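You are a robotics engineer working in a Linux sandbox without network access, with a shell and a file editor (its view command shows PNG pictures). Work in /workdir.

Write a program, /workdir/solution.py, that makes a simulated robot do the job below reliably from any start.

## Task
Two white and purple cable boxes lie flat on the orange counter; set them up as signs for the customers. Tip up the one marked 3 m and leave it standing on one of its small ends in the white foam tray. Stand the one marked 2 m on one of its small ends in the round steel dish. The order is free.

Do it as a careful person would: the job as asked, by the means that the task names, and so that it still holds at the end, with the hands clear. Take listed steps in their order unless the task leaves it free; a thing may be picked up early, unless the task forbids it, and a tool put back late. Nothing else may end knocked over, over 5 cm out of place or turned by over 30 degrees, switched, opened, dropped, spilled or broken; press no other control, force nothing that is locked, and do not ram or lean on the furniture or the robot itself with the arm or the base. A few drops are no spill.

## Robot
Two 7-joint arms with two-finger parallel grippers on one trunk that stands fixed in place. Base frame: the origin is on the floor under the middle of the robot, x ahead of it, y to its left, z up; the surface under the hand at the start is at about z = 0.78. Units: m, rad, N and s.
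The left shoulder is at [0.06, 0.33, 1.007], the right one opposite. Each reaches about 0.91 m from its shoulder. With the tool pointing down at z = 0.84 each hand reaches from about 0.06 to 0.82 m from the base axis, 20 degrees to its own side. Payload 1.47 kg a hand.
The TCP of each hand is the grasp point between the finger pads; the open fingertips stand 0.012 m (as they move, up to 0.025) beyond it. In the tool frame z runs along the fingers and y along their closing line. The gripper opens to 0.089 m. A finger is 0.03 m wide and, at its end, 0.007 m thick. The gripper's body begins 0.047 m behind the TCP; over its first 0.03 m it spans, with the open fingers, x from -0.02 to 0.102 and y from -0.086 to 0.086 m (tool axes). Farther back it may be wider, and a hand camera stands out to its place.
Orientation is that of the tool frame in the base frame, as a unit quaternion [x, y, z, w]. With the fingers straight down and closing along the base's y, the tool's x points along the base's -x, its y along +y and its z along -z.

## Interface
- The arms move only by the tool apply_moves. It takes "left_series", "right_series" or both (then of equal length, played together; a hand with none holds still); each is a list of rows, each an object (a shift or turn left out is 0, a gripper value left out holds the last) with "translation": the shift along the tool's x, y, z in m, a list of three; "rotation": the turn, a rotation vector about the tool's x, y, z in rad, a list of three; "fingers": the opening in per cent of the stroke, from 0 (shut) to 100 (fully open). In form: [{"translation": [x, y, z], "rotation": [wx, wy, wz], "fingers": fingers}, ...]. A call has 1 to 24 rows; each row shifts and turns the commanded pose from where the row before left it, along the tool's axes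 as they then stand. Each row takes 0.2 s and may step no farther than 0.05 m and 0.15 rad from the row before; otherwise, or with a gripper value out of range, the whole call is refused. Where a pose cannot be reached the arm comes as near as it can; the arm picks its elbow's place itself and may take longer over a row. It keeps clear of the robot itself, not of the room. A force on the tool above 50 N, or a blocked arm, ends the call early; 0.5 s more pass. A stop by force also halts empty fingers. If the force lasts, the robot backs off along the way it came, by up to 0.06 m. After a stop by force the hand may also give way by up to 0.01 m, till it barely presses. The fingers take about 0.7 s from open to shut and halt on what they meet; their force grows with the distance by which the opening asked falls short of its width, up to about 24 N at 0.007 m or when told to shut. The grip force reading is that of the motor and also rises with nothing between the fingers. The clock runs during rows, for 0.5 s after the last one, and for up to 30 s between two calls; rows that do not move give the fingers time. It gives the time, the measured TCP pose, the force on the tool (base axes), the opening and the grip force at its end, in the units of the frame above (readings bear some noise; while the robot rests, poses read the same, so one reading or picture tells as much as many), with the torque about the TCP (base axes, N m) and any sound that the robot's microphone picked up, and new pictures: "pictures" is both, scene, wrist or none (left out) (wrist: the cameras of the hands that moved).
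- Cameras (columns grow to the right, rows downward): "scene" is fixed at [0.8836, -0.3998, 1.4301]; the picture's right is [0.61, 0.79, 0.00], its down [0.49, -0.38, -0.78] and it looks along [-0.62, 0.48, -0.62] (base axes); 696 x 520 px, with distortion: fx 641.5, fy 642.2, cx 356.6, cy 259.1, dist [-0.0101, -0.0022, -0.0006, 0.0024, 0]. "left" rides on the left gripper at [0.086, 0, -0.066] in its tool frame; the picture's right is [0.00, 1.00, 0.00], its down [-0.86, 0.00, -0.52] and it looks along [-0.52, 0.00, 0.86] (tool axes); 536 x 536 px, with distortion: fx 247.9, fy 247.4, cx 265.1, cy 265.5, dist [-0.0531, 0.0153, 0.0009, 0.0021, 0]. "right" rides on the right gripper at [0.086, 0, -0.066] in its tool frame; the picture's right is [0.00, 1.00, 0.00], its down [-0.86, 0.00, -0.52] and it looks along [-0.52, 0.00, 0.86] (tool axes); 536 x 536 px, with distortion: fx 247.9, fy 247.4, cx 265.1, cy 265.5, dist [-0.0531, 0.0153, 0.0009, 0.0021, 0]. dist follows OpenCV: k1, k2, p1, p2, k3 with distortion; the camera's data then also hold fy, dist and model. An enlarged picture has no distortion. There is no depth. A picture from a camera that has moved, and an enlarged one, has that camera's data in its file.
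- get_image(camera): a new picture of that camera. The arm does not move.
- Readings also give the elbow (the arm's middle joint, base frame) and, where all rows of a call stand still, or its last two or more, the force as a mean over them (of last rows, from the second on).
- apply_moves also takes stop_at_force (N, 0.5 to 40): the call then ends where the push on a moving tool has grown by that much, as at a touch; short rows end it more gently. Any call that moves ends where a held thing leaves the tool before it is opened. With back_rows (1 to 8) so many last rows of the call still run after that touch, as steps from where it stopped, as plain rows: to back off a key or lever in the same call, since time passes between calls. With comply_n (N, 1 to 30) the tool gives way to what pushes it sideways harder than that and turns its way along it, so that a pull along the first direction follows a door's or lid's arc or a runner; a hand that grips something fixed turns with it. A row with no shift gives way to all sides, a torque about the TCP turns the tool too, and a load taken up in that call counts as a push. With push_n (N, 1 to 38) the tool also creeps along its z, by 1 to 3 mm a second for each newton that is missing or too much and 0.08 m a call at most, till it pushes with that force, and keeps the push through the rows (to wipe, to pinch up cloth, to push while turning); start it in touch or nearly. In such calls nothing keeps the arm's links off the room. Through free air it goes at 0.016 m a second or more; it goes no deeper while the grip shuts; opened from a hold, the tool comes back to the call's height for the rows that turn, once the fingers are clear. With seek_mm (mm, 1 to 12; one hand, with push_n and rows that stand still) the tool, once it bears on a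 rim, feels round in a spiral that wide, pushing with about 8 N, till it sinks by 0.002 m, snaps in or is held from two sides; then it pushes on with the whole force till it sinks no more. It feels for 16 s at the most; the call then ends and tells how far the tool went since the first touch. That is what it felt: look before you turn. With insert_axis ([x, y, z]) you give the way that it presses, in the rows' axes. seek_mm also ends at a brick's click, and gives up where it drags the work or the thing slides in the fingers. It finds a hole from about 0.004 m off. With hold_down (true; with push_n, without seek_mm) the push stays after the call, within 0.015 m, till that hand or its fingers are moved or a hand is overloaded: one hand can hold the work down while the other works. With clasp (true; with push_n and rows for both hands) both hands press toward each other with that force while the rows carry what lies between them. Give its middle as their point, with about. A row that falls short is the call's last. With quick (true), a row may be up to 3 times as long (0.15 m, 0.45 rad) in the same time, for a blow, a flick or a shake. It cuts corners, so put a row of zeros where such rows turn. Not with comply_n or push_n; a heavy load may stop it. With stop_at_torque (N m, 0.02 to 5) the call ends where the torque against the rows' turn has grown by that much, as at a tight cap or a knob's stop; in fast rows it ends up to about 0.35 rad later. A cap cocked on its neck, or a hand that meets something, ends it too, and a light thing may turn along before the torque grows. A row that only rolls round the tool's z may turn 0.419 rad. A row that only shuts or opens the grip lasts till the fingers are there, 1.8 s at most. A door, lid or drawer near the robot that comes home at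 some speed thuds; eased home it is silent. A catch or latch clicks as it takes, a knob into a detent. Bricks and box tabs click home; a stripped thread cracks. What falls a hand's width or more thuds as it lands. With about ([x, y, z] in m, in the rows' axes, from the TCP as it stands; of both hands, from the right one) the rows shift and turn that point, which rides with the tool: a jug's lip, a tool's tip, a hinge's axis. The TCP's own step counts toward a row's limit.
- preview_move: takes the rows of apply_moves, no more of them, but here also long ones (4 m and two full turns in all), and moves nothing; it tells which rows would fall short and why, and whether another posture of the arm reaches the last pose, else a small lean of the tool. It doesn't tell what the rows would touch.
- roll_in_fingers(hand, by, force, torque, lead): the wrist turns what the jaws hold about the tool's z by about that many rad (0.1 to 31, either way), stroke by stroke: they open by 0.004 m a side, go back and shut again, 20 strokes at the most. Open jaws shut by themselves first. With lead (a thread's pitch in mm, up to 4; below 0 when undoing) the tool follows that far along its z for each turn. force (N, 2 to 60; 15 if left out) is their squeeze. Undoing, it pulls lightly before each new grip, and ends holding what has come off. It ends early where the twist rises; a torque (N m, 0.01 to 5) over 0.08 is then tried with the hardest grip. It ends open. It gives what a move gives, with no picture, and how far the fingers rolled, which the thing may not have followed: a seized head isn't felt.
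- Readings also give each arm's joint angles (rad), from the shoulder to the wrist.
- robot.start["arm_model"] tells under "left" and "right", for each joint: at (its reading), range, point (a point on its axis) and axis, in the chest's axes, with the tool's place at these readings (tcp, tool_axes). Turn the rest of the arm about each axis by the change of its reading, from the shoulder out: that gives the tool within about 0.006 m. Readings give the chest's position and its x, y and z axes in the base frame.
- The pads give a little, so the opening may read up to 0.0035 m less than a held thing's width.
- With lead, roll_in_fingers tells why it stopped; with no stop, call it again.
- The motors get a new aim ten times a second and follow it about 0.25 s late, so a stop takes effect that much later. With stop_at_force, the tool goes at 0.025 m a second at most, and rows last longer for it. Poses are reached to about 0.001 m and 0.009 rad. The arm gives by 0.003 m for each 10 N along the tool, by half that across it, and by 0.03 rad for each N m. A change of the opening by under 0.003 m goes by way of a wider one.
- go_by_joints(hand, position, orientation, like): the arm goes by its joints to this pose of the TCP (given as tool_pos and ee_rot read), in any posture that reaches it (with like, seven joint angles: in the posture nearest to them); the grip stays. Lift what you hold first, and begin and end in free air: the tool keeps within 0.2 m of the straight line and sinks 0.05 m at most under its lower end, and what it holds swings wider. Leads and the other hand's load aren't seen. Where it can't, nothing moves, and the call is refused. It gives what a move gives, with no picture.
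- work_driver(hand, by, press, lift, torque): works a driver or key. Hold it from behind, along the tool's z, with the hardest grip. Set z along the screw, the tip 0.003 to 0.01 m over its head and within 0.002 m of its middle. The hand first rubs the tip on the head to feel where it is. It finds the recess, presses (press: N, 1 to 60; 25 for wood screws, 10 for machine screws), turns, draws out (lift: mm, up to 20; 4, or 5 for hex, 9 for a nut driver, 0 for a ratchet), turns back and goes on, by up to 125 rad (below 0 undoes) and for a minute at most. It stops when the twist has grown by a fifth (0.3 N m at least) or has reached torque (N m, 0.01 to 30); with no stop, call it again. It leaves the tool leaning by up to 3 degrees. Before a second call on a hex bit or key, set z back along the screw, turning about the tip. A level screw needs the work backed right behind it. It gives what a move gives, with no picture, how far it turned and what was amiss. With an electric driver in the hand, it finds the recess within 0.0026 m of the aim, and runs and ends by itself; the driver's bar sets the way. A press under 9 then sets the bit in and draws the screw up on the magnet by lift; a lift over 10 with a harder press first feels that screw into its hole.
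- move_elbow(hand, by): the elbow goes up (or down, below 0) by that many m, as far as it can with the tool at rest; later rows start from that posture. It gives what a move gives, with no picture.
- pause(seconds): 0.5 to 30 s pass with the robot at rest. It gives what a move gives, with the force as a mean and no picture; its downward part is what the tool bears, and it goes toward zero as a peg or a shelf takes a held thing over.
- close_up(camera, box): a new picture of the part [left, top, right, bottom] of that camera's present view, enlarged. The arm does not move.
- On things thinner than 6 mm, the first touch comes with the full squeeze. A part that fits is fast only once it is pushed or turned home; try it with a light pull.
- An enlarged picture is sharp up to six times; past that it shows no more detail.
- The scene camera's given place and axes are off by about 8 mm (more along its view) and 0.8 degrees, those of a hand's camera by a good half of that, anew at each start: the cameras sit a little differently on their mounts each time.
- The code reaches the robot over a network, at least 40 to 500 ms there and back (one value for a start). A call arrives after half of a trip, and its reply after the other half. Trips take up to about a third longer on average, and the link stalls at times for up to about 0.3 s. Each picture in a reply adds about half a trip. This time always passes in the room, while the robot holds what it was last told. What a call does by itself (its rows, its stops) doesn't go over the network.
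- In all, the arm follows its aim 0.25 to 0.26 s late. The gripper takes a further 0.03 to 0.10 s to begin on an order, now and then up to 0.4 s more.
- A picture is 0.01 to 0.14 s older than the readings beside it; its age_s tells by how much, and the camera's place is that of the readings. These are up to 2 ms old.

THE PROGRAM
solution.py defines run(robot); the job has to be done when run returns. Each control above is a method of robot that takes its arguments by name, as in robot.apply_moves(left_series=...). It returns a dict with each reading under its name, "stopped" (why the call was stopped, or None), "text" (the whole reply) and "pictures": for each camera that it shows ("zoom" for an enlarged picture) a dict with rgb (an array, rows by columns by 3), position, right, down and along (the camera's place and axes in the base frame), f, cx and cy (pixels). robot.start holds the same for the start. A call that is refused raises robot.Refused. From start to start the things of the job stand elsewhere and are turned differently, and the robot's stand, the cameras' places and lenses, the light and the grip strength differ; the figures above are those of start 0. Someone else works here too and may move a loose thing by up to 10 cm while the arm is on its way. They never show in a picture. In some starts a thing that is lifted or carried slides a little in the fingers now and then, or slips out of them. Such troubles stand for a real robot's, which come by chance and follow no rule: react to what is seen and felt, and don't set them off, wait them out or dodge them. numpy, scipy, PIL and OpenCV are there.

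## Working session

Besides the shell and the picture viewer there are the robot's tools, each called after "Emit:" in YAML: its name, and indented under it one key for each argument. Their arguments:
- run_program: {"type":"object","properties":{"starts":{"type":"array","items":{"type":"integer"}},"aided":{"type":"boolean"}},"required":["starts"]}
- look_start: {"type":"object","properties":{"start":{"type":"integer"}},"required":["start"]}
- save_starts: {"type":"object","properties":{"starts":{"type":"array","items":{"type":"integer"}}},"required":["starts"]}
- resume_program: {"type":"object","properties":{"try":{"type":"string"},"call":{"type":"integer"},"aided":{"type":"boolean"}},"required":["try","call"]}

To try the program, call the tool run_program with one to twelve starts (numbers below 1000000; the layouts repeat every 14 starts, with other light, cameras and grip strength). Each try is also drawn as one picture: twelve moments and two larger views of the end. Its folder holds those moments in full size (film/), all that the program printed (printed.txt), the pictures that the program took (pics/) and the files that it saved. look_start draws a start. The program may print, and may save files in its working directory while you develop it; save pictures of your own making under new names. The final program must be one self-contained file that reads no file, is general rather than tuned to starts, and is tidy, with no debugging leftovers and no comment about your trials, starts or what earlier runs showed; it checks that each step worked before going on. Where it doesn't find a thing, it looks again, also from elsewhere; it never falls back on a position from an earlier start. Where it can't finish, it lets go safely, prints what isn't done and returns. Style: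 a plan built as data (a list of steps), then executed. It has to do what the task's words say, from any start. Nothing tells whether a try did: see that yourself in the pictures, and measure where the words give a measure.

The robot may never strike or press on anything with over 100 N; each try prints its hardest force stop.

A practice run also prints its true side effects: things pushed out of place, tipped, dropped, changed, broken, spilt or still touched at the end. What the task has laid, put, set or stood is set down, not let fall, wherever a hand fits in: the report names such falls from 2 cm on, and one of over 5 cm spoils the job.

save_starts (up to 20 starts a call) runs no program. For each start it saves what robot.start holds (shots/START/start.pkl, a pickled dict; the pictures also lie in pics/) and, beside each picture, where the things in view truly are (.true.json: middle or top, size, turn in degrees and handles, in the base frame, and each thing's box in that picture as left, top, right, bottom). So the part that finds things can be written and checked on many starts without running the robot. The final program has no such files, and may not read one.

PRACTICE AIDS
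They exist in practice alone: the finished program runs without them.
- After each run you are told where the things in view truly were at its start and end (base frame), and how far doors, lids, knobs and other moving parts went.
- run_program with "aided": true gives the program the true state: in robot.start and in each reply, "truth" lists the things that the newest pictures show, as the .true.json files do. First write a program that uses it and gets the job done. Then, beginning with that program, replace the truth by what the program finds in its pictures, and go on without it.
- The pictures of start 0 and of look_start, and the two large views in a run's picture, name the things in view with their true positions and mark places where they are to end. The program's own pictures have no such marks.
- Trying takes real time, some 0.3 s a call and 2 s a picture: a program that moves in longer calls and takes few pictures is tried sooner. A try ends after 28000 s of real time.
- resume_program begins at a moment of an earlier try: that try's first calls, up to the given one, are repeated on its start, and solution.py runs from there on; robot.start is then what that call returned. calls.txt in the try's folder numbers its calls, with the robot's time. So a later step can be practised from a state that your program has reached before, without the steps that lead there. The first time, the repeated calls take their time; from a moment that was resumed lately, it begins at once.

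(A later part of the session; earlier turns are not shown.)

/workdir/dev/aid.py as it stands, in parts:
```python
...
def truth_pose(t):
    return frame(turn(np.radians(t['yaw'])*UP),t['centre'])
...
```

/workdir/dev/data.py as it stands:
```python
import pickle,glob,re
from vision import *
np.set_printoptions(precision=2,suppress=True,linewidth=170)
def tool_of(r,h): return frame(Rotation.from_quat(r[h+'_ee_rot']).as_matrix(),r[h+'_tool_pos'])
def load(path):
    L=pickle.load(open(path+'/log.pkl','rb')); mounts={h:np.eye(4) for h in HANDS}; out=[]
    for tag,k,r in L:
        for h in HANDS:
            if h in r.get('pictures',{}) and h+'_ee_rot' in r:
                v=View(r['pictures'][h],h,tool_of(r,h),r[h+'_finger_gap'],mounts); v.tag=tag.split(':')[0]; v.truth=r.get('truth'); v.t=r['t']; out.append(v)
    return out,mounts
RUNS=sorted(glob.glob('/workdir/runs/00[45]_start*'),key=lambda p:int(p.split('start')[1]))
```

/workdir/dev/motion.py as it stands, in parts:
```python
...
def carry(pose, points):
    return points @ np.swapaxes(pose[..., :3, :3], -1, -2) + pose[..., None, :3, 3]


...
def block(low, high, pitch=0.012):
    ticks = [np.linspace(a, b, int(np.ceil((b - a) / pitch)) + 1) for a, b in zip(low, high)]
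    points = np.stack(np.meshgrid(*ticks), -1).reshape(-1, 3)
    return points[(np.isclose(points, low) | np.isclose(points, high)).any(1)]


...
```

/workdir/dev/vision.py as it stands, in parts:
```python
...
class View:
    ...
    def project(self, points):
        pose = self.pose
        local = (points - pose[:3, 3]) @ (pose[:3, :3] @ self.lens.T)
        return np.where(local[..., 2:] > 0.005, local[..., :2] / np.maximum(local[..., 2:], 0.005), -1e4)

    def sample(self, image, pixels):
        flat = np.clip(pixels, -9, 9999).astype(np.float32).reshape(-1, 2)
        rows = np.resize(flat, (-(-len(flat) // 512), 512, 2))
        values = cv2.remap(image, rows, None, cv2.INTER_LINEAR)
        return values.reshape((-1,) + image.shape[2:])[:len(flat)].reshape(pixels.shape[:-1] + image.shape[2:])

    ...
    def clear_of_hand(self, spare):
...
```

View /workdir/dev/g.png

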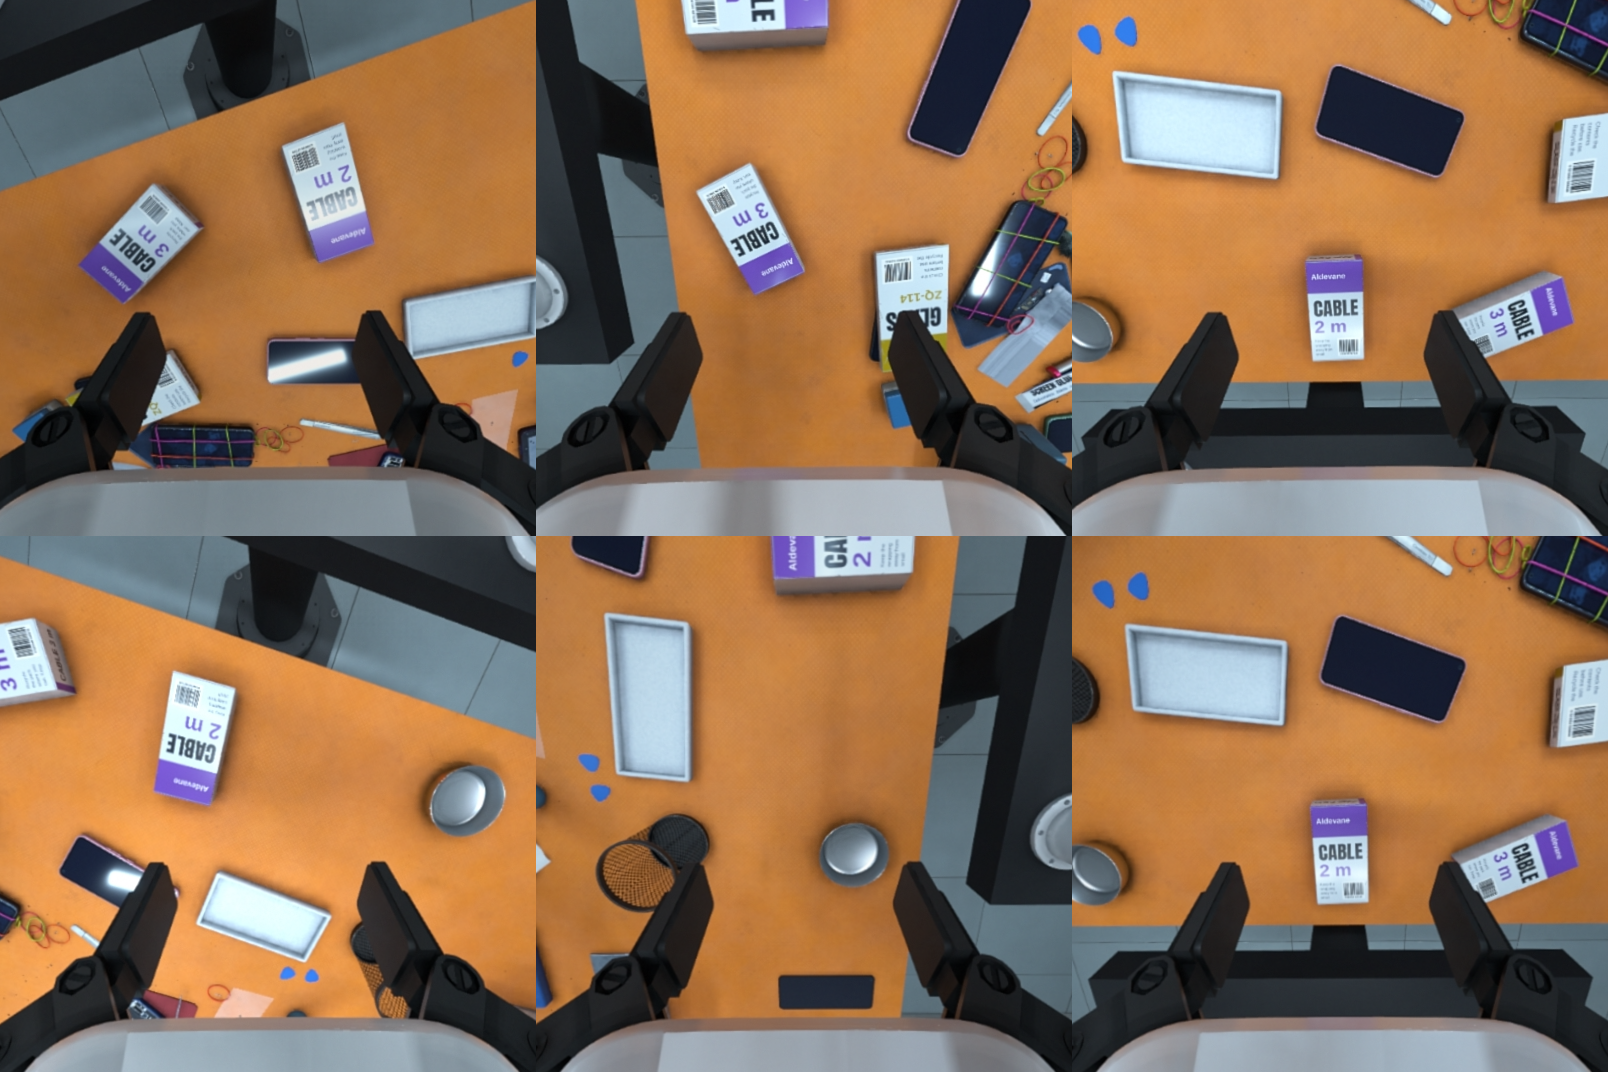

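View /workdir/dev/log.png

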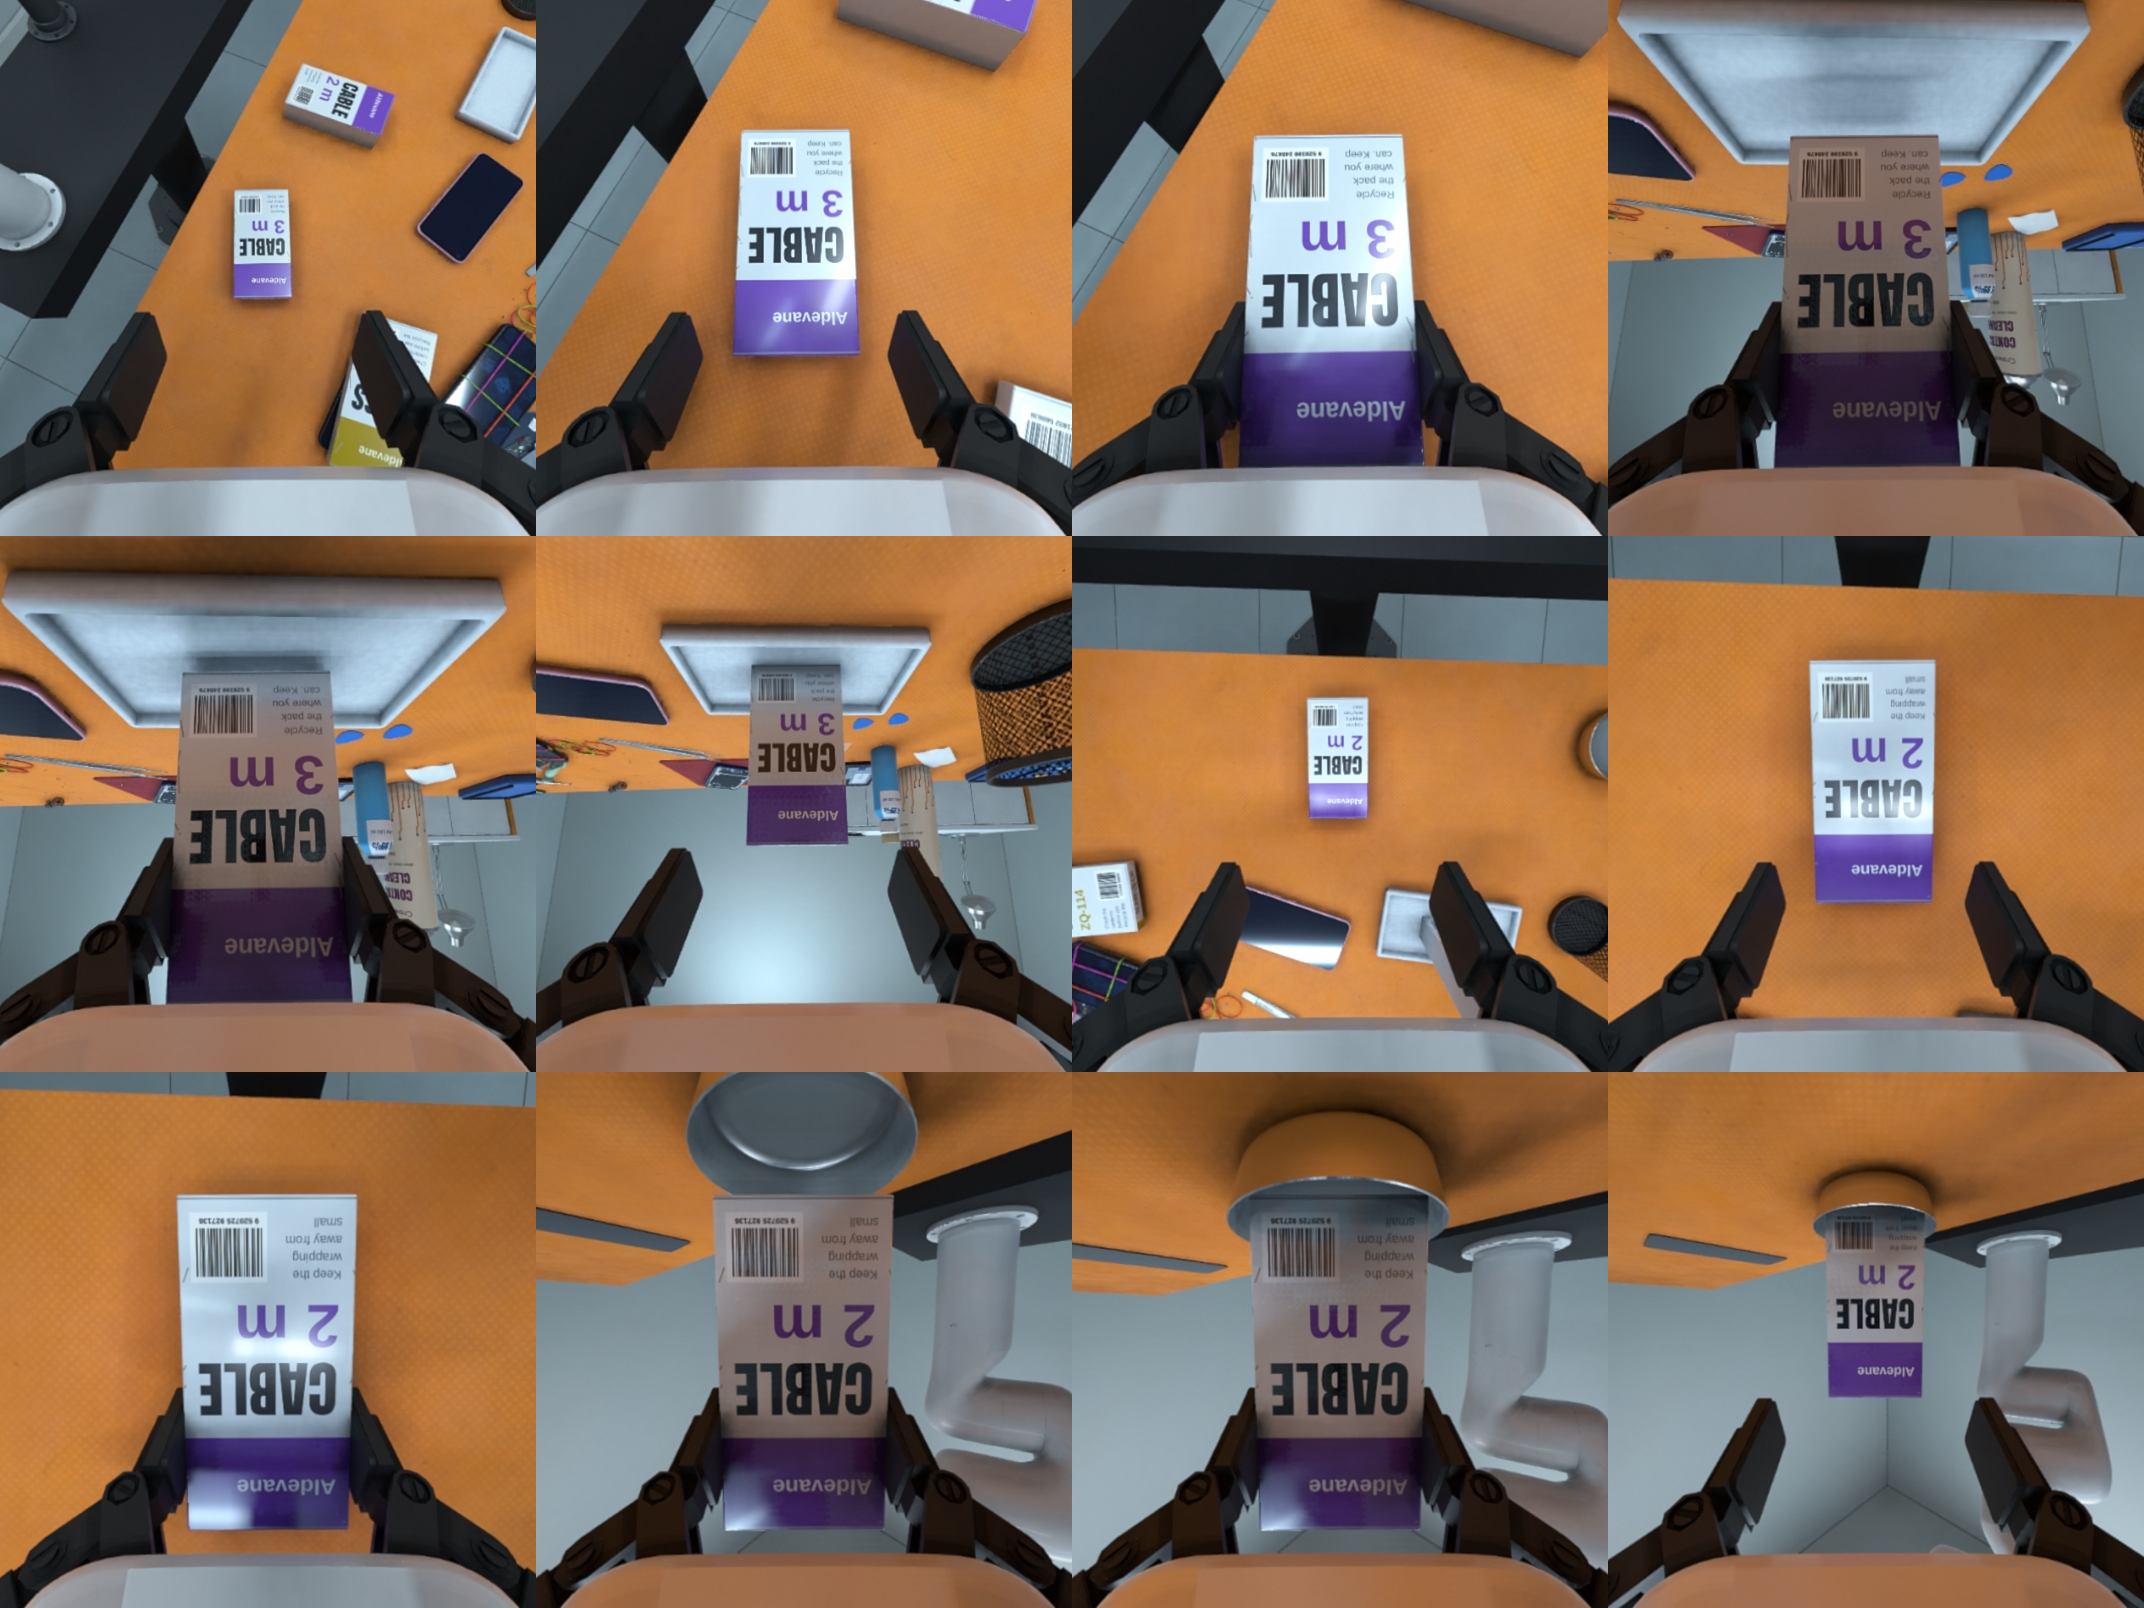

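```bash
cd /workdir/dev; cat > t5.py <<'E'
from data import *; from aid import *
np.set_printoptions(precision=0,suppress=True,linewidth=200)
for p in RUNS:
    V,m=load(p); S=[v for v in V if v.tag in('start','survey')]
    T=[t for v in S for t in v.truth]
    def one(n): return [t for t in T if t['name']==n][0]
    for h in HANDS:
        out={}
        for v in S:
            if v.hand!=h: continue
            clear=v.clear_of_hand(5)
            def get(k,P):
                px=v.project(P); ok=v.sample(clear,px)>0.99
                out.setdefault(k,[]).append(v.sample(v.rgb,px)[ok])
            B=truth_pose(one('boxed cable'))
            get('band',carry(B,block((-.025,.04,.015),(.025,.06,.015),.004)))
            get('white',carry(B,block((-.025,-.06,.015),(.025,.02,.015),.004)))
            get('tray',carry(truth_pose(one('foam screen tray')),block((-.03,-.03,0),(.03,.03,0),.006)))
            get('dish',block((-.025,-.025,.012),(.025,.025,.012),.004)+one('steel screw dish')['centre'])
            r=v.rgb.astype(float); o=(r[...,0]>2*r[...,2])&(r[...,0]>100); out.setdefault('counter',[]).append(r[o][::50])
        print(p[-7:],h[0],*[f"{k} {np.median(np.vstack(x),0)}" for k,x in out.items()])
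print(one('foam screen tray'),one('steel screw dish'))
for s in range(20):
    d=pickle.load(open(f'../shots/{s}/start.pkl','rb')); q=d['pictures']['scene']; r=q['rgb'].astype(float); o=(r[...,0]>2*r[...,2])&(r[...,0]>100)
    print(s,np.array(q['position'])*100,np.array(q['along'])*100,round(q['f']),np.median(r[o],0),end=' | ' if s%2==0 else '\n')
E
python t5.py; python -c "
import pickle
L=pickle.load(open('/workdir/runs/005_start4/log.pkl','rb'))
print([(t,list(r.get('pictures',{}))) for t,k,r in L if 'scene' in r.get('pictures',{})])
print({k:v for k,v in L[0][2]['pictures']['scene'].items() if k!='rgb'})"
```

```text
_start0 l band [109.  76. 204.] white [187. 209. 236.] tray [202. 227. 248.] dish [233. 244. 249.] counter [198. 127.  68.]
_start0 r band [125. 105. 213.] white [188. 210. 237.] tray [209. 236. 254.] dish [137. 156. 177.] counter [200. 131.  70.]
_start1 l band [114.  90. 209.] white [179. 207. 232.] tray [195. 228. 253.] dish [158. 184. 204.] counter [198. 133.  71.]
_start1 r band [105.  94. 186.] white [154. 180. 204.] tray [158. 188. 210.] dish [nan nan nan] counter [155. 105.  56.]
_start2 l band [ 86.  56. 158.] white [172. 190. 216.] tray [181. 203. 233.] dish [160. 174. 198.] counter [188. 117.  62.]
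_start2 r band [ 95.  74. 166.] white [150. 167. 194.] tray [182. 208. 236.] dish [101. 114. 130.] counter [178. 113.  60.]
_start3 l band [ 97.  75. 186.] white [160. 184. 214.] tray [161. 192. 224.] dish [173. 200. 228.] counter [166. 108.  57.]
_start3 r band [ 86.  67. 160.] white [162. 186. 209.] tray [159. 188. 211.] dish [105. 124. 138.] counter [159. 103.  52.]
_start4 l band [102.  70. 181.] white [184. 206. 230.] tray [198. 228. 243.] dish [136. 154. 167.] counter [197. 129.  66.]
_start4 r band [108.  81. 190.] white [170. 192. 212.] tray [199. 230. 250.] dish [ 96. 112. 122.] counter [191. 125.  63.]
_start5 l band [ 96.  68. 191.] white [181. 209. 236.] tray [184. 218. 245.] dish [161. 187. 214.] counter [177. 118.  62.]
_start5 r band [106.  88. 174.] white [166. 184. 207.] tray [179. 205. 226.] dish [ 99. 112. 126.] counter [175. 113.  59.]
_start6 l band [ 95.  66. 173.] white [171. 194. 215.] tray [181. 208. 231.] dish [201. 225. 242.] counter [178. 114.  58.]
_start6 r band [110.  98. 183.] white [168. 197. 229.] tray [180. 214. 247.] dish [129. 150. 174.] counter [175. 116.  62.]
_start7 l band [128.  86. 225.] white [192. 212. 234.] tray [217. 237. 245.] dish [208. 227. 244.] counter [215. 140.  72.]
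_start7 r band [124.  99. 224.] white [184. 213. 242.] tray [210. 238. 255.] dish [128. 148. 170.] counter [208. 141.  76.]
_start8 l band [nan nan nan] white [nan nan nan] tray [185. 214. 245.] dish [173. 194. 220.] counter [184. 118.  62.]
_start8 r band [107.  75. 198.] white [165. 185. 215.] tray [193. 220. 253.] dish [114. 128. 149.] counter [192. 122.  65.]
_start9 l band [107.  86. 182.] white [181. 199. 219.] tray [182. 205. 226.] dish [ 98. 110. 122.] counter [183. 115.  58.]
_start9 r band [122. 112. 195.] white [187. 210. 232.] tray [176. 206. 232.] dish [ 78.  92. 106.] counter [171. 111.  58.]
start10 l band [100.  71. 184.] white [182. 205. 230.] tray [186. 214. 240.] dish [140. 157. 176.] counter [186. 119.  62.]
start10 r band [102.  77. 192.] white [175. 203. 233.] tray [175. 206. 237.] dish [ 84.  99. 115.] counter [176. 116.  62.]
{'name': 'foam screen tray', 'centre': [0.695, 0.104, 0.787], 'size': [0.18, 0.092, 0.014], 'yaw': 8.0, 'tilt': 0, 'foot_top_z': [0.78, 0.794]} {'name': 'steel screw dish', 'centre': [0.388, 0.267, 0.792], 'size': [0.092, 0.09, 0.025], 'yaw': 6.0, 'tilt': 0, 'foot_top_z': [0.78, 0.805]}
0 [ 88. -40. 143.] [-62.  48. -62.] 642 [193. 126.  65.] | 1 [ 81. -44. 152.] [-49.  53. -69.] 566 [230. 151.  80.]
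2 [111. -18. 145.] [-74.  20. -65.] 654 [171. 107.  56.] | 3 [ 97. -25. 148.] [-65.  32. -69.] 557 [159. 106.  55.]
4 [ 98.   4. 163.] [-59.   2. -81.] 622 [183. 122.  61.] | 5 [100. -52. 184.] [-52.  43. -74.] 699 [152. 107.  56.]
6 [ 97.  30. 138.] [-70. -37. -61.] 647 [170. 110.  57.] | 7 [ 81. -63. 139.] [-51.  64. -57.] 604 [254. 168.  85.]
8 [103. -44. 149.] [-68.  38. -63.] 594 [177. 115.  61.] | 9 [106.  14. 149.] [-71.  -9. -70.] 609 [166. 109.  56.]
10 [100.  40. 150.] [-62. -37. -69.] 608 [165. 109.  59.] | 11 [ 96.  32. 151.] [-67. -31. -68.] 628 [209. 139.  73.]
12 [ 91.  -7. 159.] [-57.  10. -81.] 537 [204. 121.  61.] | 13 [108. -18. 148.] [-73.  17. -66.] 600 [205. 139.  74.]
14 [107.   0. 137.] [-81.   1. -59.] 610 [242. 162.  85.] | 15 [109.  23. 150.] [-74. -12. -67.] 615 [206. 132.  70.]
16 [ 66. -52. 157.] [-30.  57. -76.] 535 [193. 123.  66.] | 17 [ 86. -25. 155.] [-55.  33. -77.] 528 [197. 130.  69.]
18 [100.  20. 159.] [-62. -15. -77.] 626 [202. 133.  70.] | 19 [ 86.  51. 144.] [-56. -54. -63.] 637 [166. 105.  53.]
[('start', ['scene', 'right', 'left']), ('scene:apply_moves', ['scene', 'left']), ('scene:apply_moves', ['scene']), ('shut:apply_moves', ['scene', 'right']), ('hover:apply_moves', ['scene', 'right']), ('leave:apply_moves', ['scene', 'right']), ('scene:apply_moves', ['scene']), ('shut:apply_moves', ['scene', 'left']), ('hover:apply_moves', ['scene', 'left']), ('leave:apply_moves', ['scene', 'left'])]
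{'position': array([0.9775, 0.0354, 1.6255]), 'right': array([0.0328, 0.9995, 0.    ]), 'down': array([ 0.8098, -0.0266, -0.5861]), 'along': array([-0.5858,  0.0192, -0.8102]), 'f': 621.6, 'cx': 356.6, 'cy': 259.1, 'fy': 622.3, 'dist': array([-0.0101, -0.0022, -0.0006,  0.0024,  0.    ]), 'model': 'radial', 'age_s': 0.027}
numpy/_core/fromnumeric.py:3860: RuntimeWarning: Mean of empty slice.
  return _methods._mean(a, axis=axis, dtype=dtype,
numpy/_core/_methods.py:136: RuntimeWarning: invalid value encountered in divide
  ret = um.true_divide(
```

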